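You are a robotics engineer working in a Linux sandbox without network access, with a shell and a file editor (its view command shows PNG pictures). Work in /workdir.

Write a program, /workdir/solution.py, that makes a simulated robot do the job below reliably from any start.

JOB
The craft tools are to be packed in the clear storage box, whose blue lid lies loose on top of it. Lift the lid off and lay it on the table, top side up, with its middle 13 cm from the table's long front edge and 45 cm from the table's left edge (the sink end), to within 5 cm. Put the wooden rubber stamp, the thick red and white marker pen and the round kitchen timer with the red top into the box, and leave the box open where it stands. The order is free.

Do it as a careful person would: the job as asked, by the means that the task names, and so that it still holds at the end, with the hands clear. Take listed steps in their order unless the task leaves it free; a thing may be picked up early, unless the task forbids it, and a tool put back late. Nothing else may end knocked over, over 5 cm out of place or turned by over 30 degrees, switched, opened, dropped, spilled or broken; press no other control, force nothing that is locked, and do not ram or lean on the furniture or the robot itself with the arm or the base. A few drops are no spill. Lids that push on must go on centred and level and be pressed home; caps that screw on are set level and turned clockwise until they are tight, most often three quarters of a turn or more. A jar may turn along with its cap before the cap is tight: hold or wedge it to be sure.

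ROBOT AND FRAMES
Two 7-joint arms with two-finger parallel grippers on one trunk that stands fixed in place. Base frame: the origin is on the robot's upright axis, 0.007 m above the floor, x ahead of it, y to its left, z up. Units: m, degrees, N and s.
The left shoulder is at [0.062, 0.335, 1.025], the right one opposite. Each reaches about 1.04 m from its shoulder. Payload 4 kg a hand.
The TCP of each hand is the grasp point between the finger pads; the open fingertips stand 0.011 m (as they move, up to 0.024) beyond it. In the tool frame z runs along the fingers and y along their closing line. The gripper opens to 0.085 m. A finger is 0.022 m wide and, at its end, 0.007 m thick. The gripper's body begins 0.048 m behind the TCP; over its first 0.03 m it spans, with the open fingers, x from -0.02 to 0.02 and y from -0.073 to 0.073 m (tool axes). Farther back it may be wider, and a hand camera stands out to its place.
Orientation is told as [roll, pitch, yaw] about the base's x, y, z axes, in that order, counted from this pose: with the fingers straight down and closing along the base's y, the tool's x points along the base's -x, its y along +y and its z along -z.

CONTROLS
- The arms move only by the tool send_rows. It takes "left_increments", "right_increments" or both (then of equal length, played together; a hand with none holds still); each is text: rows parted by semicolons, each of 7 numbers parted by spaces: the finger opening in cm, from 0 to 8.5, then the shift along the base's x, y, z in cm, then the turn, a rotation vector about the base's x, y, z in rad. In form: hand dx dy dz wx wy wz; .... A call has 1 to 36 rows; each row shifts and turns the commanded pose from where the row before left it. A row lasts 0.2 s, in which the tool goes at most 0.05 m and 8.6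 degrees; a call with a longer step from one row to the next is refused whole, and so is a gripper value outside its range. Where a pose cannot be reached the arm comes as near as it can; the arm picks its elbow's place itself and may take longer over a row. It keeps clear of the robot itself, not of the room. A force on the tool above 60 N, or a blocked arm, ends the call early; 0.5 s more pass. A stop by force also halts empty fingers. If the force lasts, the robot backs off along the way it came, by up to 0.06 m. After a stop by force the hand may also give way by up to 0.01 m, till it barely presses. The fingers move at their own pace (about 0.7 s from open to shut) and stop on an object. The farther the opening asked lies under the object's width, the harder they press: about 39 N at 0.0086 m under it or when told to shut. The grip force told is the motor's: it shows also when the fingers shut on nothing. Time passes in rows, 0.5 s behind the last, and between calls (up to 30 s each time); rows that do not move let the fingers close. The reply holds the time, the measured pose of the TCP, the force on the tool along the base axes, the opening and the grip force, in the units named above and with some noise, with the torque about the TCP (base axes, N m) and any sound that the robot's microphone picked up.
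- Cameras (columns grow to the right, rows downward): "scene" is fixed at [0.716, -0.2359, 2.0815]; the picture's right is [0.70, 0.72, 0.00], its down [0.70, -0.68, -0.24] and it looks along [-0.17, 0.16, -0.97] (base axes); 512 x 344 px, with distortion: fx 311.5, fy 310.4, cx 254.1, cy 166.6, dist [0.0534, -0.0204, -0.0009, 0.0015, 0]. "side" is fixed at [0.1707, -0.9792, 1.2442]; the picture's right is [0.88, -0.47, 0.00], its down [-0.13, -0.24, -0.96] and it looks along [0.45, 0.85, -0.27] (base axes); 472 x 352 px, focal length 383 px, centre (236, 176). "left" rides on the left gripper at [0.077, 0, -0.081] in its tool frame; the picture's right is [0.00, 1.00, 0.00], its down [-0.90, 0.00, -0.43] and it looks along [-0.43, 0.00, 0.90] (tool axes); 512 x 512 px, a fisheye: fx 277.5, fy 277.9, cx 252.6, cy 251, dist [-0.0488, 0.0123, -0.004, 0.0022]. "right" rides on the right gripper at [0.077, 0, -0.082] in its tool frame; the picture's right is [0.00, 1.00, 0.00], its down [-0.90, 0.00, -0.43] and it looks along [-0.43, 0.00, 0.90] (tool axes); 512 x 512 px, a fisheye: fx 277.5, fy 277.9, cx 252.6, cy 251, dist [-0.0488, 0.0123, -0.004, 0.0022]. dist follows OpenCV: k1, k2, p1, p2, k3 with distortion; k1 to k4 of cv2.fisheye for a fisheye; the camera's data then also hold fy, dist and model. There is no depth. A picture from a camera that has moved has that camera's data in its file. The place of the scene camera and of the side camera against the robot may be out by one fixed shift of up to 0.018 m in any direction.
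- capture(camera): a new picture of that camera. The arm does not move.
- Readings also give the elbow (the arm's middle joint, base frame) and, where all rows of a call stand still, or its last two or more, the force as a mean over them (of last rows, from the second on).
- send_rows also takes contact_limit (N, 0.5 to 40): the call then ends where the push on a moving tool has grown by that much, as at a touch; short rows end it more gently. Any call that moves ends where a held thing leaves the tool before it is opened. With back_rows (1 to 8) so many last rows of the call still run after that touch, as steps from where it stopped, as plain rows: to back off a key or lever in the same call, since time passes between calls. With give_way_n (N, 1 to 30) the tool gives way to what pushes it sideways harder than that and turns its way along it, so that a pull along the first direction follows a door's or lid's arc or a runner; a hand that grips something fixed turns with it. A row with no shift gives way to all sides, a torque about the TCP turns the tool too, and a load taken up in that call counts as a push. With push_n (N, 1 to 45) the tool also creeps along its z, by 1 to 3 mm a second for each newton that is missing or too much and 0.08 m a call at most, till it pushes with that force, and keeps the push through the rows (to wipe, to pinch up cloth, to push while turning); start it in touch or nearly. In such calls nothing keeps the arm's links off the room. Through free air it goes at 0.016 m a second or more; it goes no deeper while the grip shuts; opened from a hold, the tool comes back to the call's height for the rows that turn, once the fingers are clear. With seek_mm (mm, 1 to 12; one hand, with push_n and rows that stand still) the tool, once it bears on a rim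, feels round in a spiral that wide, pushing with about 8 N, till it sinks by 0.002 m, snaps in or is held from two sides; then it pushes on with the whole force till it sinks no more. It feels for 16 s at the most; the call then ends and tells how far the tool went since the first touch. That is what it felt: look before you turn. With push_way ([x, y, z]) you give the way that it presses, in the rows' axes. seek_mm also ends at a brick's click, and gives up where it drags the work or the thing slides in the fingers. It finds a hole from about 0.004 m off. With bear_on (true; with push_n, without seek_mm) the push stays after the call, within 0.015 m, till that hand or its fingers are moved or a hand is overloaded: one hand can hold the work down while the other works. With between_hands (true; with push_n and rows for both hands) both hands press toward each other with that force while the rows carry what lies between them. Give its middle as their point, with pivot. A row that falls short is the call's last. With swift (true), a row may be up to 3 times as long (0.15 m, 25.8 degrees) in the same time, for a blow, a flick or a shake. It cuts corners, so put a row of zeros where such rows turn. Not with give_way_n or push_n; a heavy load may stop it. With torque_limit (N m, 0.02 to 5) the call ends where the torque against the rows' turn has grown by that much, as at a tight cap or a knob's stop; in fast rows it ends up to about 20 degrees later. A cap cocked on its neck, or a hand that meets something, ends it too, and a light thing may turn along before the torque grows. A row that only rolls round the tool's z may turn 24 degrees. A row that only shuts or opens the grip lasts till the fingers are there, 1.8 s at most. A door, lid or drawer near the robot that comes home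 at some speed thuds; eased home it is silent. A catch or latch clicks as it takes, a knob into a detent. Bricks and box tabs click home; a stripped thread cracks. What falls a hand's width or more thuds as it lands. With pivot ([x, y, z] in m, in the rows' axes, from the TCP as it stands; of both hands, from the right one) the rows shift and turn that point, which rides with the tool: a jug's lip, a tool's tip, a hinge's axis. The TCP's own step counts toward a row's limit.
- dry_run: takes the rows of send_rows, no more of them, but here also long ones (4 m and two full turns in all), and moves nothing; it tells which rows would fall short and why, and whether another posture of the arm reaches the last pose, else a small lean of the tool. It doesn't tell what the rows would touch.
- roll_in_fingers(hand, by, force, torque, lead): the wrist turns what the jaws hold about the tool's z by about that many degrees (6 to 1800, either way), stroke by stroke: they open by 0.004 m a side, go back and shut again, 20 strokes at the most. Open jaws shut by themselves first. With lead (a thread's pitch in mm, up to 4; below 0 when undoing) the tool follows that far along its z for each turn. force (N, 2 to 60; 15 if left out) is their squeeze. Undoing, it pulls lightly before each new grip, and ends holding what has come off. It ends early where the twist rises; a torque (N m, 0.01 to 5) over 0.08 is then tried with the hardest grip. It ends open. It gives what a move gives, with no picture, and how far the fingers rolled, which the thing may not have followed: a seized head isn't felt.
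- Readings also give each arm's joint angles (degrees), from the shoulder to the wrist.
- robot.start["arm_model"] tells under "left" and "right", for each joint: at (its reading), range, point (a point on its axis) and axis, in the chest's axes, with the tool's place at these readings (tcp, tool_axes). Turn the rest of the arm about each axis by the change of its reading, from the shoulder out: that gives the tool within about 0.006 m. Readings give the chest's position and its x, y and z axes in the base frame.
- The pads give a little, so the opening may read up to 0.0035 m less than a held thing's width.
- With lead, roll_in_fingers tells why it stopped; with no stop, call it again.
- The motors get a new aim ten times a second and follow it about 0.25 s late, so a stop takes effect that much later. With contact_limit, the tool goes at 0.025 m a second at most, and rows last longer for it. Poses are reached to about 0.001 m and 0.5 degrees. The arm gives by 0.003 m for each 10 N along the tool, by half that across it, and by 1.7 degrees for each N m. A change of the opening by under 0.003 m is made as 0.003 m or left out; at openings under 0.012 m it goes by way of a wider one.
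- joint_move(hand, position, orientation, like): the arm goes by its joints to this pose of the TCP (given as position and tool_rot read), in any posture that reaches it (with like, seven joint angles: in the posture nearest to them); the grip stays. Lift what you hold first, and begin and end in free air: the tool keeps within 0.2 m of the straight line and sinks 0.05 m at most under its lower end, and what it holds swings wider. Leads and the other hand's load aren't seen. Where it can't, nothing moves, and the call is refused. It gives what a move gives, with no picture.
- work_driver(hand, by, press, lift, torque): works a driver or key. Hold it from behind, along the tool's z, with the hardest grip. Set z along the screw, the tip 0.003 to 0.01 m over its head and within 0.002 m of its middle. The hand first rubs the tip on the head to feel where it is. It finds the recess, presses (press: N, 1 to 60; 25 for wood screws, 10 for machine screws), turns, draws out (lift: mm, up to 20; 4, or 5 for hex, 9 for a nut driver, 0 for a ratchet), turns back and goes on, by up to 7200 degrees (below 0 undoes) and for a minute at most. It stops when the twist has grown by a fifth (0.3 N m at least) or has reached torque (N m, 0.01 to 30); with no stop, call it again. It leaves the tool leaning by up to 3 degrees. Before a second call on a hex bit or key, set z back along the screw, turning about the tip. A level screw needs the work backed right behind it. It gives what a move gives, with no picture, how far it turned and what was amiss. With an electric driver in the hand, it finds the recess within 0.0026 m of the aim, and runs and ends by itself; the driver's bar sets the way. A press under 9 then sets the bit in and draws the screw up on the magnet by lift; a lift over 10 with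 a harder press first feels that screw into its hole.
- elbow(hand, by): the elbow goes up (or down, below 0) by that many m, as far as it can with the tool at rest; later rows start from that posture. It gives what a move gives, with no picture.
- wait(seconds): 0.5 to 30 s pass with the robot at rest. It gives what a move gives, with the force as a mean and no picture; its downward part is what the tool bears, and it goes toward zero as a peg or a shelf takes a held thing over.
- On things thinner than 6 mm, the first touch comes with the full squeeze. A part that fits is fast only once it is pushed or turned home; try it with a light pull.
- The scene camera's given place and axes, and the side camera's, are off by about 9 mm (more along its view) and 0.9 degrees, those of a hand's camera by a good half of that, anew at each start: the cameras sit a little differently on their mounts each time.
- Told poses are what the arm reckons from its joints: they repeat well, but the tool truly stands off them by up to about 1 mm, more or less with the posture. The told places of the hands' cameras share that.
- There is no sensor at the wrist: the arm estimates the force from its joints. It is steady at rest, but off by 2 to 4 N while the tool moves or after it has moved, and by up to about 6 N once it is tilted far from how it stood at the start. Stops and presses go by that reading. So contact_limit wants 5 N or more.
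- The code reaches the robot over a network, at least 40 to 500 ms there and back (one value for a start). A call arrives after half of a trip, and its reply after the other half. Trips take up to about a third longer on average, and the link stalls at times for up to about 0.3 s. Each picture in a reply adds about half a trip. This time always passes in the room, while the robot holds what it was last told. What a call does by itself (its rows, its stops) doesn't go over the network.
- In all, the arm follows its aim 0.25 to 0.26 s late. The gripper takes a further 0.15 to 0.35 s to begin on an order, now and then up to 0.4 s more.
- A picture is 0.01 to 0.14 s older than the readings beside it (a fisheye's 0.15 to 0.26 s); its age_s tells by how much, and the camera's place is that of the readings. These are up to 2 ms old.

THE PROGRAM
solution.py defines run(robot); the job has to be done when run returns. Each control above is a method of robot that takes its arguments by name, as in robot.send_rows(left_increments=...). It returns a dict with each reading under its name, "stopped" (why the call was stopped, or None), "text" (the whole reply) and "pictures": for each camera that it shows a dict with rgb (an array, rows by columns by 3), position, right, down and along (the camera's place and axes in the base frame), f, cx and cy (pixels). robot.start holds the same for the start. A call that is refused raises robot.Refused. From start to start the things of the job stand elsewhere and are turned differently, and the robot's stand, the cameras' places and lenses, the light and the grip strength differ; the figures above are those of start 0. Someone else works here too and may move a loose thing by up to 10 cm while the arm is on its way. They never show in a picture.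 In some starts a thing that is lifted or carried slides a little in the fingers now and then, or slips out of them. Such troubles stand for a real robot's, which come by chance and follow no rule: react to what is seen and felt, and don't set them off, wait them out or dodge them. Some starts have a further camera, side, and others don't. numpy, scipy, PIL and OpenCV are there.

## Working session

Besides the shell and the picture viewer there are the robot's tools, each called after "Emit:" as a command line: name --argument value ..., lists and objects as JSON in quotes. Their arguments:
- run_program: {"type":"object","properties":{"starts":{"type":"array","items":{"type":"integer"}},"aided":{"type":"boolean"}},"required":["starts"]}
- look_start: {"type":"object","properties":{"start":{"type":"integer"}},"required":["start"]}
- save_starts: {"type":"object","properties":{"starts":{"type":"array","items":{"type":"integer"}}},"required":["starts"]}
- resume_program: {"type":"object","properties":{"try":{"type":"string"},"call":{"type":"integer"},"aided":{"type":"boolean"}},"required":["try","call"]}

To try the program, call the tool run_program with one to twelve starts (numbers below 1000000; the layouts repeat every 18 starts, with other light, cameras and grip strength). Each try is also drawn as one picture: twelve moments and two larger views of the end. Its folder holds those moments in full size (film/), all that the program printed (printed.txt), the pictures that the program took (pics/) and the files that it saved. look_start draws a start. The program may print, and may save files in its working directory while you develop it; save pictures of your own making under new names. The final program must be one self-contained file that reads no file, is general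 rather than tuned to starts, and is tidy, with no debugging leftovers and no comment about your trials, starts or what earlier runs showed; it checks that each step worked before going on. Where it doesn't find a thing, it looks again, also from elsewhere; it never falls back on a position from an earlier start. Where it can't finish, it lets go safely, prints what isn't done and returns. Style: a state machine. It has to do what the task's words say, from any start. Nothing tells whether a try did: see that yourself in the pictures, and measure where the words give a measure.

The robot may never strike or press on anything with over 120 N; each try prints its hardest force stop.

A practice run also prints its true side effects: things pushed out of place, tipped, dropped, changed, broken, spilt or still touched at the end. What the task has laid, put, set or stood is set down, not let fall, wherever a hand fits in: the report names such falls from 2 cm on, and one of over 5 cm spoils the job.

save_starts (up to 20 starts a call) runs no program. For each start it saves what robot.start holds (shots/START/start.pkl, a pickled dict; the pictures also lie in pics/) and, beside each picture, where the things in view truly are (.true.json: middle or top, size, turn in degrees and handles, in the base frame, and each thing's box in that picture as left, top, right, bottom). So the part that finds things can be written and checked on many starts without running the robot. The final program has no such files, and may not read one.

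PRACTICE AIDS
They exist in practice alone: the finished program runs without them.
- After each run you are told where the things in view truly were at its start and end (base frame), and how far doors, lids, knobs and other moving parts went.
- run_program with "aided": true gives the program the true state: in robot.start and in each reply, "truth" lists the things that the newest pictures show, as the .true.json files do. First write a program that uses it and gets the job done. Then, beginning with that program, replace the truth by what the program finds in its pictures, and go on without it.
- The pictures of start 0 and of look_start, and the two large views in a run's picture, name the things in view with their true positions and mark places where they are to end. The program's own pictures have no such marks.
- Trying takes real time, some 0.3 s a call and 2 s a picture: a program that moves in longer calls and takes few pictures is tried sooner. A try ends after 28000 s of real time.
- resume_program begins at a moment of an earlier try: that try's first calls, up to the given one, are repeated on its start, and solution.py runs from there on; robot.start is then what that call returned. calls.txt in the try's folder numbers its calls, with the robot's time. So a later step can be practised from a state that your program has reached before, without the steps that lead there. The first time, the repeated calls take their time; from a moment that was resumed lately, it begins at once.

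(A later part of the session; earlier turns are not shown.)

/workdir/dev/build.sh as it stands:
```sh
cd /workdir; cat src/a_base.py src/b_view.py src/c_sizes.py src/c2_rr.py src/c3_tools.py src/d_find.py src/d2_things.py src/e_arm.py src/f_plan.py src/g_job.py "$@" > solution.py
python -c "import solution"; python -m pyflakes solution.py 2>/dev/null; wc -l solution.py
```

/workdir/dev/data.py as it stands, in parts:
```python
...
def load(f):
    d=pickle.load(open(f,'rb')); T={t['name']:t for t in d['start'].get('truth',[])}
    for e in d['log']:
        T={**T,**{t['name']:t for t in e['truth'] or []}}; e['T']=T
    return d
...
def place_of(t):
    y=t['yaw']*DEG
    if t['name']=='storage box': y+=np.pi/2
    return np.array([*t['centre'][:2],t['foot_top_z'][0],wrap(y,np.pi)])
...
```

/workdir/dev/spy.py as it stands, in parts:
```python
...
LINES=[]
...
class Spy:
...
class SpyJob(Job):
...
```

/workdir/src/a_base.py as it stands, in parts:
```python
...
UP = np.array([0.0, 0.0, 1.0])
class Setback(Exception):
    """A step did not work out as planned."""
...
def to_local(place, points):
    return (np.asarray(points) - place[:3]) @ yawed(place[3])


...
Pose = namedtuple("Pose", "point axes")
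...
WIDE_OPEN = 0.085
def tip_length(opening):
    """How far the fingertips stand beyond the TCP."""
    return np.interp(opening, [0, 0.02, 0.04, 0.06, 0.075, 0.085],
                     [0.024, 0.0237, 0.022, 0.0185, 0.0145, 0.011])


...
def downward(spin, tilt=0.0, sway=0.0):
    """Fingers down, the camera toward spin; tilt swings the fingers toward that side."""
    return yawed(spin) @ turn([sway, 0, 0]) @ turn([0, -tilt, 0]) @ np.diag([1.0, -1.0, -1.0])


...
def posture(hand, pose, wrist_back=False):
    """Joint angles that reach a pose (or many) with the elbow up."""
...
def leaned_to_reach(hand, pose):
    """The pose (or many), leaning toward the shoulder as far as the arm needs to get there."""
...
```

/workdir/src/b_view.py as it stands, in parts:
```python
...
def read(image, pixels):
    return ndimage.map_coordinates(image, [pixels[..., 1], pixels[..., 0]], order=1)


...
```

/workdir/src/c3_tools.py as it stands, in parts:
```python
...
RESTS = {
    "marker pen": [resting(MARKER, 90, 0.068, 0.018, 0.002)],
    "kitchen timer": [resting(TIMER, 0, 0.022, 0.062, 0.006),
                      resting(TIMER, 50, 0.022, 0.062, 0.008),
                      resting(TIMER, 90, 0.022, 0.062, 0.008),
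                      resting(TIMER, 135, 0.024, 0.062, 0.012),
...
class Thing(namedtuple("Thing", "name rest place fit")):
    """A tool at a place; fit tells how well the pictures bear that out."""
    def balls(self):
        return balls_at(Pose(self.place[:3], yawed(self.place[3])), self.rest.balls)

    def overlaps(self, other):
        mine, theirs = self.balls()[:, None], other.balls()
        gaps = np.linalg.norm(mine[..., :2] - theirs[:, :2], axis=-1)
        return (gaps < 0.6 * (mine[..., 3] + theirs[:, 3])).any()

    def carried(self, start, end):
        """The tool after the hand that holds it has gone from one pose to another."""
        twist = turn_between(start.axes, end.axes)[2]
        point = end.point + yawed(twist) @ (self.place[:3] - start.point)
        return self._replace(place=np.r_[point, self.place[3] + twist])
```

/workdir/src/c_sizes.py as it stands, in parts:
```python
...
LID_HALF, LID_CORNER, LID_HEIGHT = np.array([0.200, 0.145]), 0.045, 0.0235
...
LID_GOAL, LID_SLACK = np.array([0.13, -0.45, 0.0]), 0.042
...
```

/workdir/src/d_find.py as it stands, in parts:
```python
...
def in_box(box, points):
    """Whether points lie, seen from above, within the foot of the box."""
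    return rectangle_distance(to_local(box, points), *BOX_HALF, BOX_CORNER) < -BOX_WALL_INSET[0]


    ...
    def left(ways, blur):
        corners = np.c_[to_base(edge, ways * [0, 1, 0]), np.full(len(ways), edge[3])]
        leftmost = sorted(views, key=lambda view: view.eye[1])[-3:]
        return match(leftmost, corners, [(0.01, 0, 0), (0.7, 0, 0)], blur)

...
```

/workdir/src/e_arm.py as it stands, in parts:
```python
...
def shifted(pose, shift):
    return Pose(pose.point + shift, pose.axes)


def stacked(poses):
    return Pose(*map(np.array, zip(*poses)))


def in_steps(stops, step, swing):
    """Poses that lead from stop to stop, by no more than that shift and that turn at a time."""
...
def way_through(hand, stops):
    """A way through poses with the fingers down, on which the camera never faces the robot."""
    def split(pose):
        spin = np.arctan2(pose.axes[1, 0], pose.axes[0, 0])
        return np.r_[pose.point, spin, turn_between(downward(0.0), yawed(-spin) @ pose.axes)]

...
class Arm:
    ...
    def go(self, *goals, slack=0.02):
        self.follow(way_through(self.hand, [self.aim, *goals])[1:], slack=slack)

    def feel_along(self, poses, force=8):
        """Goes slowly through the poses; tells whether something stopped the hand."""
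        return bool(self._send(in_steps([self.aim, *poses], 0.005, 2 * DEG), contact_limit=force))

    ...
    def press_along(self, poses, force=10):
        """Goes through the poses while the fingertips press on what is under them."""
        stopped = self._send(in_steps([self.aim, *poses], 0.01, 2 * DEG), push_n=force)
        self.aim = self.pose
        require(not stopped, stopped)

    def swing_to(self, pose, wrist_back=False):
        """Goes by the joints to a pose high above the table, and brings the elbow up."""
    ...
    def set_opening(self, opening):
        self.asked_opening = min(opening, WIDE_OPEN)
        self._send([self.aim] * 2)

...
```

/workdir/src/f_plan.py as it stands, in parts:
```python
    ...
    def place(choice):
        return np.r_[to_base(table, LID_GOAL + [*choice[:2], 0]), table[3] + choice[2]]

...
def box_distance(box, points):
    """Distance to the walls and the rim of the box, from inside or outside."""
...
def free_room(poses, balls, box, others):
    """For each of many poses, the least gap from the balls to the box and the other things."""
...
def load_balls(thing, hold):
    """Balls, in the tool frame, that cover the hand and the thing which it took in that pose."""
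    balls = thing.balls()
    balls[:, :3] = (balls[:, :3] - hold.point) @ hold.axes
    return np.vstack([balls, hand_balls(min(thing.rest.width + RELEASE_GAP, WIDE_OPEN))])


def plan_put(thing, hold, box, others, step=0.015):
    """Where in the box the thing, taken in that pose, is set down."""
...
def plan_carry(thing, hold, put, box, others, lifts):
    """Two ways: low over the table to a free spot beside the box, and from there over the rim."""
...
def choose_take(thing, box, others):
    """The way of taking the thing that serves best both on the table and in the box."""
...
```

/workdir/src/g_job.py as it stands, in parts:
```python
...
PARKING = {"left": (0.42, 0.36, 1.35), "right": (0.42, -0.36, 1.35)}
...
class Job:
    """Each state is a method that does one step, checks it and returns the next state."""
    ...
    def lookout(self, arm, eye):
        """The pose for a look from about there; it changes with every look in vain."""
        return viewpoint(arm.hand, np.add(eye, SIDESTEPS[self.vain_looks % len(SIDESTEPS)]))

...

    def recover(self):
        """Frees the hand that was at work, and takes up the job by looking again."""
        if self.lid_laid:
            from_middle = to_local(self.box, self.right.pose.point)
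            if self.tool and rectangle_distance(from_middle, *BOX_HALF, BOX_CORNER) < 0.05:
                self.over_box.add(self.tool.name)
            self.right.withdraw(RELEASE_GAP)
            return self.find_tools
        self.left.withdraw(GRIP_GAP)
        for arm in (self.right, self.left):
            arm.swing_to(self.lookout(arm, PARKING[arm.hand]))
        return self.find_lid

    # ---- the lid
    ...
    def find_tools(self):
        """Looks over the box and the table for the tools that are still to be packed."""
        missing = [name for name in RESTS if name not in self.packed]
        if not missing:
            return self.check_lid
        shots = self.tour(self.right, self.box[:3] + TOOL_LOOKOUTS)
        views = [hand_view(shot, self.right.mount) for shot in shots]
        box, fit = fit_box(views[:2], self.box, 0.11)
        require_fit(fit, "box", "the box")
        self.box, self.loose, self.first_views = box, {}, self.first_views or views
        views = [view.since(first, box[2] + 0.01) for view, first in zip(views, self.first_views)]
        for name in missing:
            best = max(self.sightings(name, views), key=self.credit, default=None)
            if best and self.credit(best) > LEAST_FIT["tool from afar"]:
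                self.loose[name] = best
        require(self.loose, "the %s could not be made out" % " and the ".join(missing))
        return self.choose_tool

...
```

```bash
cd /workdir && cat dev/data.py | head -40; nproc; cat > dev/t_rand.py <<'E'
exec(open('dev/data.py').read())
import json
rng=np.random.default_rng(int(sys.argv[1]))
for s in list(range(18))[int(sys.argv[1])%2::2]*2:
    T={}
    for f in glob.glob('shots/%d/**/*.true.json'%s,recursive=True):
        d=json.load(open(f)); d=d if isinstance(d,list) else d.get('things',d)
        for t in d: T[t['name']]=t
    box=place_of(T['storage box']); loose={}
    for n in RESTS:
        while True:
            p=place_of(T[n])+np.r_[rng.uniform(-.07,.07,2),0,rng.uniform(-3,3)]
            t=Thing(n,RESTS[n][0],p,1); b=t.balls()
            if (box_distance(box,b[:,:3])-b[:,3]).min()>0 and not in_box(box,p[:3]) and to_local(box,p[:3])[0]>-.15 and not any(t.overlaps(o) for o in loose.values()): break
        loose[n]=t
    packed=[]; out=[]
    while loose:
        plans=[]
        for tool in sorted(loose.values(),key=lambda t:-to_local(box,t.place[:3])[1]):
            others=[o for o in loose.values() if o is not tool]
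            take=choose_take(tool,box,others+packed); plans+=[(tool,take)] if take else []
            if take and take.room>0.012: break
        if not plans: out.append('NOPLAN '+str([(n,t.place.round(2)) for n,t in loose.items()])); break
        tool,take=max(plans,key=lambda p:p[1].room); del loose[tool.name]
        put=plan_put(tool,take.end,box,packed); t0=time.time()
        lo,ov=plan_carry(tool,take.end,put,box,list(loose.values()),[0.03 if 'marker' in tool.name else 0.06,0.1]); S=stacked(in_steps(lo+ov,0.01,0.1))
        room=free_room(S,load_balls(tool,take.end),box,list(loose.values()))[5:].min()
        A=stacked(way_through('right',[take.high,take.near,take.end])); B=stacked(way_through('right',[put.high,put.near,put.end]))
        out.append('%s%d take %2.0f put %2.0f way %2.0f lean %2.0f bend %s roll %.0f'%(tool.name[:3],len(plans),1000*take.room,1000*put.room,1000*room,np.degrees(np.arccos(-take.end.axes[2,2])),[int(np.degrees(posture('right',X).bend.max())) for X in(A,S,B)],max(np.degrees(np.abs(posture('right',X).roll).max()) for X in(A,S,B))))
        packed.append(tool.carried(take.end,put.end))
    print('%2d'%s,' | '.join(out),flush=True)
E
(python dev/t_rand.py 0 > /tmp/o0 & python dev/t_rand.py 1 > /tmp/o1; wait; cat /tmp/o0 /tmp/o1 | sort -n)
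```

```text
import glob,pickle,sys,time,os
for _f in sorted(glob.glob('src/[a-f]*.py')): exec(open(_f).read())
np.set_printoptions(precision=1,suppress=True,linewidth=220)
from PIL import Image,ImageDraw
LOGS=[f for f in sorted(glob.glob('runs/01[1257]_*/log.pkl')) if f.split('/')[1] not in('011_start15','012_start15','015_start123')]
def load(f):
    d=pickle.load(open(f,'rb')); T={t['name']:t for t in d['start'].get('truth',[])}
    for e in d['log']:
        T={**T,**{t['name']:t for t in e['truth'] or []}}; e['T']=T
    return d
def tool_of(read,h): return Pose(np.array(read[h+'_position']),Rotation.from_euler('xyz',read[h+'_tool_rot'],degrees=True).as_matrix()@FINGERS_DOWN)
def shot_of(e):
    h=e['camera']; return Shot(e['picture'],tool_of(e['read'],h),e['read'][h+'_opening'])
def view_of(e,mounts=None):
    if e['camera'] in('scene','side'): return View(e['picture'])
    return hand_view(shot_of(e),mounts[e['camera']] if mounts else np.zeros(4))
def first(d,tag): return next((e for e in d['log'] if e['tag']==tag),None)
def place_of(t):
    y=t['yaw']*DEG
    if t['name']=='storage box': y+=np.pi/2
    return np.array([*t['centre'][:2],t['foot_top_z'][0],wrap(y,np.pi)])
def crop(rgb,px,r,size):
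    return Image.fromarray(rgb).crop((int(px[0])-r,int(px[1])-r,int(px[0])+r,int(px[1])+r)).resize((size,size),Image.BICUBIC)
def sheet(ims,n,out='/tmp/m.png'):
    w=max(i.width for i in ims);h=max(i.height for i in ims); M=Image.new('RGB',(n*w,-(-len(ims)//n)*h))
    for i,im in enumerate(ims): M.paste(im,((i%n)*w,(i//n)*h))
    M.save(out)
def dots(v,sets,scale=1):
    im=Image.fromarray(v.rgb); im=im.resize((int(im.width*scale),int(im.height*scale)),Image.BICUBIC); dr=ImageDraw.Draw(im)
    for pts,c in sets:
        for p in (v.project(np.asarray(pts).reshape(-1,3))+0.5)*scale-0.5: dr.point((round(p[0]),round(p[1])),c)
    return im
def mounts_of(f,d):
    c=f.replace('log.pkl','mounts.pkl')
    if not os.path.exists(c):
        pickle.dump({h:find_mount([shot_of(first(d,t)) for t in tags]) for h,tags in (('left',['L1','L3']),('right',['R1','R2']))},open(c,'wb'))
    return pickle.load(open(c,'rb'))
def heat(A,k=8):
    A=np.asarray(A); return Image.fromarray(cv2.applyColorMap((np.clip(A/A.max(),0,1)*255).astype(np.uint8),cv2.COLORMAP_JET)[...,::-1]).resize((A.shape[1]*k,A.shape[0]*k),0)

2
 0 rub1 take 40 put 33 way 28 lean 30 bend [64, 100, 82] roll 122 | mar1 take 37 put 37 way 38 lean 10 bend [81, 85, 82] roll 47 | kit1 take 333 put 23 way 36 lean 20 bend [75, 90, 90] roll 87
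 0 rub1 take 45 put 42 way 30 lean  0 bend [94, 97, 89] roll 26 | mar1 take 83 put 31 way 35 lean 10 bend [91, 87, 85] roll 66 | kit1 take 257 put 20 way 35 lean 20 bend [99, 102, 83] roll 122
 1 kit1 take 45 put 30 way 32 lean  0 bend [95, 92, 92] roll 75 | rub1 take 61 put 38 way 31 lean 10 bend [106, 106, 106] roll 69 | mar1 take 199 put 17 way 29 lean  0 bend [96, 103, 103] roll 117
 1 kit1 take 50 put 30 way 32 lean  0 bend [93, 92, 92] roll 45 | rub1 take 116 put 39 way 31 lean 10 bend [78, 84, 84] roll 46 | mar1 take 327 put  9 way 44 lean  0 bend [97, 98, 98] roll 72
 2 mar1 take 28 put 40 way 34 lean 10 bend [94, 90, 90] roll 64 | kit1 take 42 put 25 way 12 lean 10 bend [77, 99, 99] roll 126 | rub1 take 132 put 32 way 30 lean 20 bend [71, 108, 86] roll 130
 2 mar1 take 34 put 45 way 32 lean 10 bend [87, 90, 90] roll 50 | kit1 take 22 put 17 way 15 lean 10 bend [78, 99, 99] roll 126 | rub1 take 138 put 33 way 30 lean  0 bend [88, 97, 92] roll 23
 3 rub1 take 34 put 42 way 30 lean 20 bend [96, 100, 91] roll 83 | mar1 take 95 put 32 way 37 lean  0 bend [97, 101, 87] roll 90 | kit1 take 320 put 20 way 35 lean 20 bend [100, 103, 85] roll 124
 3 rub1 take 54 put 45 way 29 lean 20 bend [100, 100, 87] roll 102 | mar1 take 83 put 35 way 32 lean 10 bend [95, 85, 85] roll 102 | kit1 take 318 put 28 way 37 lean  0 bend [97, 101, 91] roll 93
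 4 rub1 take 30 put 37 way 29 lean 20 bend [100, 104, 84] roll 102 | kit1 take 114 put 30 way 36 lean  0 bend [95, 99, 99] roll 30 | mar1 take 381 put 15 way 29 lean  0 bend [95, 92, 89] roll 79
 4 rub1 take 46 put 39 way 29 lean 10 bend [97, 104, 90] roll 96 | kit1 take 89 put 30 way 36 lean  0 bend [92, 99, 99] roll 30 | mar1 take 363 put 16 way 28 lean  0 bend [100, 92, 90] roll 88
 5 rub1 take 88 put 34 way 30 lean 20 bend [66, 110, 87] roll 131 | kit1 take 119 put 34 way 36 lean 10 bend [78, 109, 100] roll 141 | mar1 take 294 put 20 way 28 lean  7 bend [106, 83, 82] roll 89
 5 rub1 take 94 put 43 way 29 lean 10 bend [106, 109, 92] roll 79 | kit1 take 66 put 36 way 35 lean  0 bend [85, 99, 99] roll 29 | mar1 take 225 put 19 way 44 lean 12 bend [79, 82, 82] roll 96
 6 rub1 take 47 put 47 way 31 lean  0 bend [97, 98, 93] roll 25 | mar1 take 51 put 42 way 30 lean 10 bend [85, 89, 89] roll 53 | kit1 take 312 put 17 way 36 lean 10 bend [94, 96, 96] roll 131
 6 rub1 take 49 put 44 way 30 lean 10 bend [105, 108, 91] roll 82 | mar1 take 51 put 42 way 32 lean 10 bend [101, 90, 90] roll 91 | kit1 take 332 put 22 way 34 lean 20 bend [87, 91, 91] roll 126
 7 kit1 take 77 put 28 way 36 lean 10 bend [79, 99, 94] roll 130 | mar1 take 56 put 30 way 28 lean 10 bend [95, 84, 81] roll 59 | rub1 take 299 put 28 way 30 lean 20 bend [70, 72, 72] roll 52
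 7 kit1 take 82 put 36 way 36 lean 10 bend [84, 99, 97] roll 97 | mar1 take 42 put 33 way 12 lean 10 bend [94, 83, 79] roll 77 | rub1 take 318 put 22 way 29 lean 20 bend [99, 103, 88] roll 93
 8 mar1 take 46 put 45 way 28 lean 10 bend [82, 102, 102] roll 119 | kit1 take 91 put 14 way 37 lean  0 bend [93, 100, 100] roll 139 | rub1 take 289 put 19 way 31 lean  0 bend [93, 98, 98] roll 88
 8 mar1 take 48 put 44 way 28 lean 10 bend [80, 84, 84] roll 61 | kit1 take 86 put 27 way 37 lean  0 bend [100, 97, 97] roll 123 | rub1 take 229 put 34 way 30 lean  0 bend [89, 96, 96] roll 27
 9 kit1 take 22 put 36 way 16 lean 20 bend [99, 102, 97] roll 85 | rub1 take 117 put 29 way 30 lean 10 bend [77, 91, 78] roll 41 | mar1 take 374 put 12 way 42 lean 10 bend [76, 85, 81] roll 41
 9 kit1 take 50 put 26 way 36 lean 10 bend [88, 99, 96] roll 75 | rub1 take 90 put 36 way 28 lean 30 bend [64, 100, 87] roll 126 | mar1 take 345 put 21 way 39 lean 10 bend [77, 86, 80] roll 44
10 kit1 take 25 put 35 way 15 lean 20 bend [97, 102, 91] roll 92 | rub1 take 44 put 32 way 30 lean  0 bend [92, 95, 89] roll 39 | mar1 take 217 put 14 way 31 lean 10 bend [75, 90, 83] roll 60
10 kit1 take 36 put 35 way 31 lean 20 bend [87, 100, 91] roll 92 | mar1 take 13 put 31 way 35 lean 12 bend [74, 82, 82] roll 26 | rub1 take 263 put 23 way 30 lean 20 bend [76, 78, 76] roll 62
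11 kit2 take 59 put 36 way 35 lean  0 bend [96, 98, 87] roll 27 | mar2 take 281 put 30 way 33 lean 10 bend [98, 85, 80] roll 104 | rub1 take -0 put 15 way -4 lean 21 bend [97, 98, 81] roll 92
11 rub1 take 20 put 35 way  8 lean 20 bend [100, 105, 79] roll 122 | kit1 take 53 put 34 way 36 lean 10 bend [97, 99, 96] roll 63 | mar1 take 419 put 12 way 38 lean 10 bend [91, 84, 77] roll 44
12 rub1 take 119 put 29 way 30 lean 10 bend [77, 84, 82] roll 22 | mar1 take 38 put 32 way 12 lean 10 bend [94, 83, 83] roll 81 | kit1 take 264 put 25 way 33 lean 20 bend [96, 95, 89] roll 98
12 rub1 take 77 put 29 way 30 lean 10 bend [82, 84, 82] roll 22 | mar1 take 40 put 38 way  8 lean  0 bend [84, 94, 87] roll 80 | kit1 take 363 put 23 way 33 lean 20 bend [101, 100, 87] roll 107
13 kit2 take 30 put 29 way 28 lean  0 bend [100, 99, 99] roll 39 | mar1 take 52 put 35 way 23 lean 10 bend [95, 96, 96] roll 112 | rub1 take 120 put 22 way 30 lean 30 bend [54, 67, 61] roll 99
13 mar1 take 23 put 41 way 38 lean  0 bend [96, 99, 99] roll 70 | kit1 take 33 put 25 way 20 lean 10 bend [92, 98, 98] roll 136 | rub1 take 195 put 24 way 30 lean 10 bend [95, 111, 99] roll 44
14 kit1 take 62 put 36 way 32 lean 10 bend [89, 91, 79] roll 30 | rub1 take 100 put 38 way 29 lean 30 bend [52, 80, 61] roll 162 | mar1 take 312 put  6 way 42 lean 30 bend [55, 75, 64] roll 154
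14 rub1 take 45 put 35 way 25 lean 30 bend [65, 73, 61] roll 110 | kit1 take 107 put 31 way 32 lean 10 bend [91, 91, 77] roll 42 | mar1 take 238 put  7 way 32 lean 14 bend [107, 90, 73] roll 122
15 rub1 take 27 put 37 way 29 lean 20 bend [98, 106, 92] roll 89 | mar1 take 165 put 39 way 35 lean 10 bend [82, 88, 88] roll 98 | kit1 take 193 put 23 way 37 lean  0 bend [97, 101, 101] roll 94
15 rub1 take 45 put 41 way 31 lean 10 bend [95, 90, 90] roll 52 | kit1 take 170 put 29 way 36 lean  0 bend [102, 98, 98] roll 30 | mar1 take 117 put 12 way 31 lean 20 bend [85, 100, 100] roll 130
16 rub1 take 18 put 43 way 20 lean 20 bend [98, 92, 75] roll 137 | kit1 take 53 put 32 way 28 lean 20 bend [73, 101, 92] roll 123 | mar1 take 157 put 10 way 31 lean 10 bend [75, 89, 75] roll 31
16 rub1 take 26 put 40 way 26 lean 20 bend [66, 81, 67] roll 58 | kit1 take 32 put 33 way 32 lean 20 bend [68, 87, 83] roll 88 | mar1 take 124 put  8 way 39 lean 10 bend [83, 92, 83] roll 64
17 rub1 take 46 put 26 way 25 lean 10 bend [88, 90, 90] roll 54 | kit1 take 107 put 29 way 36 lean  0 bend [103, 97, 97] roll 45 | mar1 take 330 put 17 way 31 lean 10 bend [73, 87, 87] roll 45
17 rub1 take 70 put 44 way 31 lean  0 bend [97, 98, 98] roll 22 | kit1 take 54 put 36 way 34 lean  0 bend [93, 98, 98] roll 32 | mar1 take 305 put 16 way 43 lean 12 bend [77, 91, 91] roll 116
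```

```bash
cd /workdir && cat > dev/t_moved.py <<'E'
import glob,pickle,numpy as np,sys
for f in sorted(glob.glob('runs/0[2-9]*/log.pkl')):
    d=pickle.load(open(f,'rb')); T0={t['name']:t for t in d['start'].get('truth',[])}
    first={}
    for e in d['log']:
        for t in e['truth'] or []:
            n=t['name']
            if 'centre' not in t or 'blank' in n: continue
            if n not in T0: T0[n]=t; continue
            dd=np.linalg.norm(np.subtract(t['centre'],T0[n]['centre']))
            if dd>0.01 and n not in first: first[n]='%s@%s%d:%.2f'%(n[:5],e['tag'][:7],e['n'],dd)
    print(f.split('/')[1],*[v for k,v in first.items() if k!='dial'])
E
python dev/t_moved.py
```

```text
022_start123 box l@check_l33:0.50 stir @find_to39:0.06 small@reach_t41:0.08 rubbe@set_too53:0.38 marke@set_too75:0.45 kitch@set_too97:0.42
022_start15 box l@check_l31:0.50 stir @find_to37:0.06 small@reach_t39:0.08 rubbe@set_too51:0.39 marke@find_to73:0.15 kitch@find_to112:0.17
022_start24 stir @survey5:0.06 box l@check_l34:0.52 small@reach_t44:0.08 rubbe@find_to53:0.04 marke@set_too93:0.48 kitch@find_to114:0.11
022_start28 box l@check_l31:0.47 stir @find_to37:0.06 small@reach_t39:0.08 kitch@set_too51:0.21 marke@set_too73:0.44 rubbe@find_to95:0.11
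022_start30 box l@check_l35:0.50 stir @find_to41:0.06 small@reach_t43:0.08 rubbe@find_to54:0.05 marke@set_too94:0.48 kitch@find_to115:0.21
022_start6 stir @survey5:0.05 box l@check_l34:0.52 small@reach_t44:0.07 rubbe@set_too54:0.37 marke@set_too76:0.50 kitch@find_to97:0.23
022_start7 box l@check_l31:0.51 stir @find_to37:0.06 small@reach_t39:0.08 kitch@find_to50:0.02 marke@set_too90:0.50 rubbe@set_too112:0.65
023_start11 box l@check_l35:0.47 stir @find_to41:0.06 rubbe@set_too55:0.32 small@reach_t65:0.08 kitch@set_too77:0.22 marke@set_too100:0.66
023_start12 stir @survey5:0.06 box l@check_l87:0.49 small@reach_t95:0.08 rubbe@set_too107:0.42 marke@set_too129:0.49 kitch@set_too152:0.47
023_start13 stir @survey5:0.06 small@survey5:0.08 box l@check_l31:0.52 kitch@set_too68:0.27 marke@set_too90:0.35 rubbe@set_too112:0.51
023_start17 stir @survey5:0.06 box l@check_l35:0.54 small@reach_t45:0.08 rubbe@set_too55:0.46 kitch@set_too77:0.40 marke@set_too99:0.55
023_start30 box l@check_l35:0.49 stir @find_to41:0.06 small@reach_t43:0.08 rubbe@set_too55:0.43 marke@find_to77:0.09 kitch@find_to117:0.83
023_start36 box l@check_l31:0.53 stir @find_to37:0.06 small@reach_t41:0.08 marke@set_too51:0.35 rubbe@set_too73:0.41 kitch@set_too95:0.48
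023_start37 stir @survey5:0.06 box l@check_l31:0.57 small@reach_t41:0.07 rubbe@set_too51:0.45 kitch@find_to73:0.03 marke@set_too113:0.54
023_start38 box l@check_l35:0.50 stir @find_to41:0.06 small@reach_t43:0.08 kitch@set_too55:0.32 marke@set_too77:0.41 rubbe@set_too99:0.57
023_start39 box l@check_l31:0.51 stir @find_to37:0.06 small@reach_t39:0.08 rubbe@set_too51:0.35 marke@set_too73:0.40 kitch@set_too95:0.47
023_start40 stir @survey5:0.06 box l@check_l35:0.54 small@reach_t43:0.08 rubbe@set_too55:0.37 kitch@find_to76:0.24 marke@set_too116:0.64
023_start41 box l@check_l31:0.47 stir @find_to37:0.06 rubbe@set_too51:0.42 small@reach_t61:0.08 kitch@set_too73:0.42 marke@find_to95:0.02
023_start50 box l@check_l34:0.46 stir @find_to40:0.06 small@find_to40:0.08 kitch@set_too54:0.33 rubbe@set_too76:0.50 marke@find_to97:0.30
024_start15 box l@check_l31:0.50 small@reach_t39:0.08 stir @reach_t39:0.06 rubbe@set_too51:0.39 marke@set_too73:0.45 kitch@find_to95:0.14
024_start24 stir @survey5:0.06 box l@check_l34:0.52 small@reach_t44:0.08 rubbe@set_too54:0.37 marke@set_too76:0.50 kitch@set_too98:0.48
024_start30 box l@check_l35:0.50 stir @find_to41:0.06 small@reach_t43:0.08 rubbe@find_to54:0.17 marke@set_too94:0.46 kitch@set_too117:0.47
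024_start37 stir @survey5:0.06 box l@check_l31:0.57 small@reach_t41:0.07 rubbe@set_too51:0.45 kitch@set_too73:0.33 marke@find_to95:0.22
024_start42 stir @survey5:0.05 small@survey5:0.07 box l@check_l34:0.53 rubbe@set_too54:0.37 marke@set_too76:0.50 kitch@set_too98:0.48
024_start43 stir @survey5:0.06 box l@check_l31:0.52 small@reach_t39:0.08 kitch@set_too51:0.31 marke@set_too73:0.50 rubbe@set_too95:0.62
024_start44 stir @survey5:0.06 small@survey5:0.08 box l@check_l34:0.52 marke@set_too54:0.32 kitch@find_to94:0.01 rubbe@find_to151:0.17
024_start45 box l@check_l31:0.51 stir @find_to37:0.06 small@reach_t39:0.08 kitch@set_too51:0.20 rubbe@set_too73:0.43 marke@set_too96:0.65
```

```bash
cd /workdir && python - <<'E'
p='src/g_job.py'; s=open(p).read()
s=s.replace('''    def recover(self):
''','''    def park(self, arm):
        arm.swing_to(self.lookout(arm, PARKING[arm.hand]))

    def recover(self):
''')
s=s.replace('''        for arm in (self.right, self.left):
            arm.swing_to(self.lookout(arm, PARKING[arm.hand]))
        return self.find_lid
''','''        self.park(self.right)
        self.park(self.left)
        return self.find_lid
''')
s=s.replace('''        if not missing:
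            return self.check_lid
''','''        if not missing:
            self.park(self.right)
            return self.check_lid
''')
open(p,'w').write(s)
E
cat > dev/hack.py <<'E'


import os
PLAN={0:'slide',1:'dropbox',2:'putback',3:'lidback',4:'lidmoved',5:'toolmoved'}
class HackJob(SpyJob):
    def __init__(self,robot):
        SpyJob.__init__(self,robot); print(os.getcwd()); self.done=set()
        x=robot.start['left_position']; T={t['name']:t for t in robot.start['truth']}; c=T['box lid']['centre']
        self.mode=min(LAYOUTS,key=lambda k:np.hypot(*np.subtract(LAYOUTS[k],c[:2]))); self.mode=PLAN.get(self.mode); print('fault',self.mode)
    def once(self,mode,key=''):
        if self.mode==mode and key not in self.done: self.done.add(key); return True
    def carry_lid(self):
        if self.once('slide'):
            LID_GOAL[1]+=0.08
            try: return Job.carry_lid(self)
            finally: LID_GOAL[1]-=0.08
        if self.once('lidback'):
            def boom(*a,**k): del self.left.lower_along; raise Setback('injected')
            self.left.lower_along=boom
        return Job.carry_lid(self)
    def push(self,top,way,force=6):
        arm=self.right; touch=leaned_to_reach('right',Pose(top+tip_length(0)*UP,downward(0.0))); back=arm.aim
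        arm.set_opening(0); arm.go(leaned_to_reach('right',shifted(touch,0.08*UP)),leaned_to_reach('right',shifted(touch,0.02*UP))); arm.feel_along([shifted(arm.aim,-0.035*UP)],6)
        arm.press_along([shifted(arm.pose,way)],force); arm.go(leaned_to_reach('right',shifted(arm.pose,0.08*UP)),back); arm.set_opening(WIDE_OPEN)
    def reach_lid(self):
        if self.once('lidmoved'): self.push(self.lid[:3]+LID_HEIGHT*UP,np.array([-0.02,0.07,0]))
        return Job.reach_lid(self)
    def reach_tool(self):
        if self.once('toolmoved',self.tool.name):
            k=len(self.done); self.tool=self.loose[self.tool.name]=self.tool._replace(place=self.tool.place+[[0,0,0,0],[0.02,-0.03,0,0.3],[-0.04,-0.05,0,0],[0.0,-0.09,0,0.5]][k])
            self.take=choose_take(self.tool,self.box,self.others(self.tool))
        return Job.reach_tool(self)
    def set_tool_down(self):
        arm=self.right
        if self.once('putback',self.tool.name): raise Setback('injected')
        if self.once('dropbox',self.tool.name):
            arm.set_opening(WIDE_OPEN); arm.set_opening(0); raise Setback('injected drop')
        return Job.set_tool_down(self)
SpyJob0=SpyJob
def run(robot):
    r=Spy(robot); j=HackJob(r)
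    try: j.run()
    except Exception: print(traceback.format_exc())
    finally:
        open('trace.txt','w').write('\n'.join(LINES)+'\n')
        pickle.dump(dict(log=r.log,start=r.start,mounts=dict(left=j.left.mount,right=j.right.mount),box=j.box,table=j.table,lid=j.lid),open('log.pkl','wb'))
E
python - <<'E' >> dev/hack.py
import glob,json
L={}
for s in range(18):
    for f in glob.glob('/workdir/shots/%d/**/*.true.json'%s,recursive=True):
        d=json.load(open(f)); d=d if isinstance(d,list) else d.get('things',d)
        for t in d:
            if t['name']=='box lid': L[s]=t['centre'][:2]
print('LAYOUTS=',L)
E
tail -1 dev/hack.py; bash dev/build.sh dev/spy.py dev/hack.py
```

```text
LAYOUTS= {0: [0.617, 0.035], 1: [0.53, -0.122], 2: [0.595, 0.05], 3: [0.607, 0.02], 4: [0.631, 0.019], 5: [0.568, 0.038], 6: [0.618, -0.053], 7: [0.627, 0.022], 8: [0.576, -0.054], 9: [0.605, 0.057], 10: [0.578, 0.078], 11: [0.6, 0.156], 12: [0.606, 0.105], 13: [0.565, -0.078], 14: [0.682, 0.158], 15: [0.441, 0.1], 16: [0.61, 0.105], 17: [0.584, -0.024]}
1605 solution.py
```

Emit:
run_program --starts '[0,1,2,3,4,5]' --aided true

```text
start 0: the program ran to its end; ended at 359 s after 119 calls; force stops 0; side effects: none; picture: runs/025_start0/film.png
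truly, at the start (base frame, m): box lid middle [0.617, 0.035, 1.026], turned 3.0 degrees; kitchen timer middle [0.672, -0.531, 0.789], turned -29.0 degrees; storage box middle [0.637, 0.036, 0.893], turned -87.0 degrees; rubber stamp middle [0.657, -0.308, 0.811], turned 103.0 degrees; marker pen middle [0.544, -0.3, 0.781], turned -71.0 degrees
truly, at the end (base frame, m): box lid middle [0.567, 0.514, 0.784], turned 1.0 degrees; wooden table leaf top [0.613, 0.104, 0.772], turned -87.0 degrees; kitchen timer middle [0.689, -0.039, 0.829], turned 131.0 degrees; storage box middle [0.637, 0.036, 0.893], turned -87.0 degrees; rubber stamp middle [0.588, 0.094, 0.851], turned 63.0 degrees; marker pen middle [0.639, 0.031, 0.821], turned 69.0 degrees
truly, parts that move: dial turns from 0 (shut) to 355 (open) degrees: 0 at the start, 0 to 0.1 on the way, 0 at the end
/workdir/runs/025_start0
fault slide
Setback in check_lid: the lid lies off its place
The job is done.

start 1: the program ran to its end; ended at 439 s after 159 calls; force stops 0; side effects: timer was dropped, not set down; stamp was dropped, not set down; marker was dropped, not set down; kitchen timer was let fall 26 cm into its place; rubber stamp was let fall 20 cm into its place; marker pen was let fall 27 cm into its place; picture: runs/025_start1/film.png
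truly, at the start (base frame, m): box lid middle [0.53, -0.122, 1.03], turned -8.0 degrees; wooden table leaf top [0.584, 0.011, 0.777], turned -95.0 degrees; kitchen timer middle [0.572, -0.507, 0.794], turned 31.0 degrees; storage box middle [0.55, -0.124, 0.897], turned -98.0 degrees; rubber stamp middle [0.452, -0.503, 0.815], turned 82.0 degrees; marker pen middle [0.598, -0.666, 0.786], turned -63.0 degrees; plywood blank middle [0.541, -0.131, 0.81], turned -95.0 degrees
truly, at the end (base frame, m): box lid middle [0.584, 0.404, 0.788], turned -19.0 degrees; wooden table leaf top [0.584, 0.011, 0.777], turned -95.0 degrees; kitchen timer middle [0.511, -0.181, 0.834], turned 60.0 degrees; storage box middle [0.55, -0.124, 0.897], turned -98.0 degrees; rubber stamp middle [0.529, -0.044, 0.855], turned 114.0 degrees; marker pen middle [0.591, -0.129, 0.825], turned 81.0 degrees; dial middle [0.511, -0.181, 0.864], turned to 0.3 degrees (shut 0.0, open 355.0)
truly, parts that move: dial turns from 0 (shut) to 355 (open) degrees: 0 at the start, 0 to 0.3 on the way, 0.3 at the end
/workdir/runs/025_start1
fault dropbox
Setback in set_tool_down: injected drop
Setback in set_tool_down: injected drop
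Setback in set_tool_down: injected drop
The job is done.

start 2: the program ran to its end; ended at 569 s after 173 calls; force stops 0; side effects: none; picture: runs/025_start2/film.png
truly, at the start (base frame, m): box lid middle [0.595, 0.05, 1.031], turned 179.0 degrees; kitchen timer middle [0.721, -0.276, 0.795], turned -73.0 degrees; storage box middle [0.575, 0.05, 0.899], turned 89.0 degrees; rubber stamp middle [0.707, -0.402, 0.817], turned -51.0 degrees; marker pen middle [0.583, -0.306, 0.787], turned -133.0 degrees
truly, at the end (base frame, m): box lid middle [0.563, 0.489, 0.789], turned 170.0 degrees; wooden table leaf top [0.609, 0.103, 0.778], turned -88.0 degrees; kitchen timer middle [0.545, -0.023, 0.835], turned -53.0 degrees; storage box middle [0.575, 0.05, 0.899], turned 89.0 degrees; rubber stamp middle [0.531, 0.142, 0.857], turned -51.0 degrees; marker pen middle [0.574, 0.081, 0.827], turned -153.0 degrees
truly, parts that move: dial turns from 0 (shut) to 355 (open) degrees: 0 at the start, 0 to 0 on the way, 0 at the end
/workdir/runs/025_start2
fault putback
Setback in set_tool_down: injected
Setback in set_tool_down: injected
Setback in set_tool_down: injected
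The job is done.

start 3: the program ran to its end; ended at 408 s after 139 calls; force stops 0; side effects: none; picture: runs/025_start3/film.png
truly, at the start (base frame, m): box lid middle [0.607, 0.02, 1.036], turned 3.0 degrees; kitchen timer middle [0.547, -0.516, 0.799], turned -110.0 degrees; storage box middle [0.627, 0.021, 0.903], turned -87.0 degrees; rubber stamp middle [0.676, -0.244, 0.821], turned -51.0 degrees; marker pen middle [0.527, -0.388, 0.791], turned 164.0 degrees
truly, at the end (base frame, m): box lid middle [0.546, 0.468, 0.794], turned -13.0 degrees; wooden table leaf top [0.603, 0.09, 0.782], turned -87.0 degrees; kitchen timer middle [0.678, -0.068, 0.839], turned 51.0 degrees; storage box middle [0.627, 0.021, 0.903], turned -87.0 degrees; rubber stamp middle [0.609, 0.096, 0.861], turned -51.0 degrees; marker pen middle [0.628, -0.009, 0.831], turned -136.0 degrees
truly, parts that move: dial turns from 0 (shut) to 355 (open) degrees: 0 at the start, 0 to 0.1 on the way, 0 at the end
/workdir/runs/025_start3
fault lidback
Setback in carry_lid: injected
The job is done.

start 4: the program ran to its end; ended at 376 s after 144 calls; force stops 0; side effects: none; picture: runs/025_start4/film.png
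truly, at the start (base frame, m): box lid middle [0.631, 0.019, 1.035], turned 172.0 degrees; wooden table leaf top [0.639, 0.117, 0.781], turned -89.0 degrees; kitchen timer middle [0.722, -0.48, 0.799], turned 143.0 degrees; storage box middle [0.611, 0.022, 0.902], turned 82.0 degrees; rubber stamp middle [0.685, -0.25, 0.82], turned -97.0 degrees; marker pen middle [0.582, -0.622, 0.79], turned 27.0 degrees
truly, at the end (base frame, m): box lid middle [0.588, 0.502, 0.793], turned 165.0 degrees; wooden table leaf top [0.639, 0.117, 0.781], turned -89.0 degrees; kitchen timer middle [0.566, -0.034, 0.838], turned -177.0 degrees; storage box middle [0.611, 0.022, 0.902], turned 82.0 degrees; rubber stamp middle [0.586, 0.113, 0.86], turned -98.0 degrees; marker pen middle [0.634, 0.031, 0.83], turned 88.0 degrees
truly, parts that move: dial turns from 0 (shut) to 355 (open) degrees: 0 at the start, 0 to 2.2 on the way, 1 at the end
/workdir/runs/025_start4
fault lidmoved
Setback in reach_lid: stopped in row 7 (left hand): the arm was blocked (arm near the other arm); the commanded pose is now the measured one
Setback in carry_tool: the right hand lost what it held
The job is done.

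start 5: the program ran to its end; ended at 334 s after 130 calls; force stops 0; side effects: none; picture: runs/025_start5/film.png
truly, at the start (base frame, m): box lid middle [0.568, 0.038, 1.041], turned -2.0 degrees; kitchen timer middle [0.736, -0.403, 0.804], turned -99.0 degrees; storage box middle [0.588, 0.037, 0.908], turned -92.0 degrees; rubber stamp middle [0.499, -0.278, 0.826], turned 163.0 degrees; marker pen middle [0.554, -0.51, 0.796], turned -58.0 degrees
truly, at the end (base frame, m): box lid middle [0.568, 0.44, 0.799], turned -17.0 degrees; wooden table leaf top [0.613, 0.06, 0.787], turned -89.0 degrees; kitchen timer middle [0.557, -0.021, 0.844], turned -59.0 degrees; storage box middle [0.588, 0.037, 0.908], turned -92.0 degrees; rubber stamp middle [0.591, 0.127, 0.866], turned -178.0 degrees; marker pen middle [0.564, 0.035, 0.835], turned 126.0 degrees
truly, parts that move: dial turns from 0 (shut) to 355 (open) degrees: 0 at the start, 0 to 0.9 on the way, 0.9 at the end
/workdir/runs/025_start5
fault toolmoved
Setback in reach_tool: the kitchen timer is not where it seemed to be
Setback in reach_tool: the marker pen is not where it seemed to be
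The job is done.
```

```bash
cd /workdir && grep -n -B32 -A42 -m1 "SETBACK" runs/025_start4/trace.txt | cut -c1-200
```

```text
1-STATE find_lid  
2-   1 capture scene #0
3-   > spot_lid [ 0.62    0.02    1.022  -0.2094] 0.89 0.4s
4-STATE survey  
5-   2 r 9.8 [0.4086, -0.2301, 1.228] F [0.1, 1.2, 2.3] 0.0851 0.1 [0.631, 0.019, 1.035] 172.0 0   [ 24  -7   1  84   8  83 -22]
6-   3 capture right #1
7-   4 r 12.3 [0.5995, -0.4599, 1.1386] F [-1.1, 1.9, 0.7] 0.0851 0.0 [0.631, 0.019, 1.035] 172.0 0   
8-   5 capture right #2
9-   > find_mount [0.0018 0.0001 0.0047 0.    ] 1.4s
10-   6 l 20.2 [0.4088, 0.2397, 1.2282] F [-1.5, 2.1, 0.1] 0.0851 0.0 [0.631, 0.019, 1.035] 172.0 0   [ 19  -8  -2  84   7  83 -20]
11-   7 capture left #3
12-   8 l 22.8 [0.6193, 0.4406, 1.1777] F [-1.0, 0.5, 2.0] 0.0851 0.0 [0.631, 0.019, 1.035] 172.0 0   
13-   9 capture left #4
14-   10 l 25.3 [0.4787, 0.7196, 1.1773] F [-2.1, 1.7, 0.6] 0.0851 0.0 [0.631, 0.019, 1.035] 172.0 0   
15-   11 capture left #5
16-   12 l 29.4 [0.3786, 0.0193, 1.227] F [-2.3, 2.1, 1.2] 0.0851 0.1 [0.631, 0.019, 1.035] 172.0 0   
17-   13 capture left #6
18-   > find_mount [ 0.0041 -0.0025  0.0049  0.    ] 1.0s
19-   > fit_lid [ 0.6295  0.0195  1.0235 -0.1414] 0.57 1.3s
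20-   > fit_box [ 0.6108  0.0228  0.7815 -0.1439] 0.12 1.1s
21-   > fit_table [0.4644 0.9449 0.7815 0.0261] 0.71 0.8s
22-STATE reach_lid  
23-   14 r 35.2 [0.5994, -0.4599, 1.1385] F [-0.6, 1.0, 1.4] 0.0 23.7 [0.631, 0.019, 1.035] 172.0 0   
24-   15 r 38.5 [0.6299, 0.0204, 1.0918] F [-1.1, -0.2, 2.4] 0.0 23.1 [0.631, 0.019, 1.035] 172.0 0   
25-   16 r 40.7 [0.6298, 0.0204, 1.0679] F [-0.1, 0.5, 1.5] 0.0 23.4 [0.631, 0.019, 1.035] 172.0 0 stopped in row 7 (right hand): the force on the tool changed by as muc  
26-   17 r 42.6 [0.6186, 0.0651, 1.0681] F [-1.6, 1.6, 1.9] 0.0 23.3 [0.618, 0.066, 1.035] 172.0 0 stopped in row 7 (left hand): the arm was blocked (arm near the other   
27:SETBACK
28-STATE recover  
29-   18 l 43.6 [0.3786, 0.0196, 1.2271] F [-1.9, 1.9, 1.8] 0.0851 0.0 [0.618, 0.066, 1.035] 172.0 0   
30-   19 l 44.6 [0.3786, 0.0196, 1.2271] F [-1.8, 1.7, 1.9] 0.0851 0.0 [0.618, 0.066, 1.035] 172.0 0   
31-   20 r 48.0 [0.3784, -0.3602, 1.2459] F [0.1, 1.4, 0.7] 0.0 23.8 [0.618, 0.066, 1.035] 172.0 0   [ -7 -13   1  85  -3  86   8]
32-   21 l 52.3 [0.3788, 0.3601, 1.246] F [-2.0, 0.9, 1.5] 0.0851 0.0 [0.618, 0.066, 1.035] 172.0 0   [ -8 -13   0  85  -3  86   8]
33-STATE find_lid  
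34-   22 capture scene #7
35-   23 capture left #8
36-   24 capture right #9
37-   > spot_lid [ 0.62    0.06    1.0235 -0.2094] 0.89 0.6s
38-   > spot_lid [ 0.6     0.08    1.0235 -0.2094] 0.77 0.5s
39-   > spot_lid [0.62   0.26   0.7815 0.2094] 0.48 0.4s
40-STATE survey  
41-   25 r 57.2 [0.4086, -0.1897, 1.23] F [0.0, 2.8, 1.8] 0.0 23.3 [0.618, 0.066, 1.035] 172.0 0   [ 28  -4  -2  81  11  85 -30]
42-   26 capture right #10
43-   27 r 60.3 [0.5992, -0.4195, 1.1388] F [-0.8, 1.7, 1.1] 0.0 23.4 [0.618, 0.066, 1.035] 172.0 0   
44-   28 capture right #11
45-   > find_mount [ 0.002   0.0059 -0.006  -0.0113] 0.6s
46-   29 l 63.0 [0.4094, 0.2802, 1.2296] F [-1.1, 1.1, 0.8] 0.0851 0.1 [0.618, 0.066, 1.035] 172.0 0   [ 11  -9   0  85   4  83 -11]
47-   30 capture left #12
48-   31 l 65.3 [0.6184, 0.4798, 1.1791] F [-1.4, 0.5, 0.9] 0.0851 0.0 [0.618, 0.066, 1.035] 172.0 0   
49-   32 capture left #13
50-   33 l 67.8 [0.4778, 0.76, 1.1798] F [-1.8, 0.7, 0.9] 0.0851 0.2 [0.618, 0.066, 1.035] 172.0 0   
51-   34 capture left #14
52-   35 l 72.0 [0.3774, 0.0592, 1.2289] F [-2.1, -0.2, 1.4] 0.0851 0.2 [0.618, 0.066, 1.035] 172.0 0   
53-   36 capture left #15
54-   > find_mount [ 0.0043 -0.0026  0.0047  0.0013] 0.8s
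55-   > fit_lid [ 0.6165  0.0655  1.0235 -0.1414] 0.46 0.9s
56-   > fit_box [ 0.6093  0.0235  0.7815 -0.1414] 0.11 0.9s
57-   > fit_table [0.466  0.9463 0.7815 0.0217] 0.63 0.8s
58-STATE reach_lid  
59-   > choose_lid_hold [-0.02    0.1047] 0.0s
60-   37 l 85.2 [0.45, 0.0603, 1.2032] F [-5.5, 2.4, 2.1] 0.0851 0.1 [0.618, 0.066, 1.035] 172.0 0   [ 69  10  -5 129 -77 -80 -50]
61-   39 l 87.9 [0.3958, 0.0766, 1.1085] F [-3.6, 2.6, 2.5] 0.0851 0.0 [0.618, 0.066, 1.035] 172.0 0   
62-   40 capture left #16
63-   > fit_lid [ 0.6175  0.0615  1.0235 -0.1454] 0.57 0.3s
64-   41 l 90.1 [0.3957, 0.076, 1.0384] F [-3.9, 3.8, 2.6] 0.0851 0.0 [0.618, 0.066, 1.035] 172.0 0   
65-   42 capture left #17
66-   > fit_lid [ 0.618   0.062   1.0235 -0.1414] 0.64 0.8s
67-   > fit_lid [ 0.6176  0.0622  1.0238 -0.1402] 0.49 1.3s
68-STATE draw_lid  
69-   43 l 93.7 [0.4174, 0.0597, 1.0395] F [-5.9, 2.5, 2.6] 0.0851 0.0 [0.618, 0.066, 1.035] 172.0 0   
```

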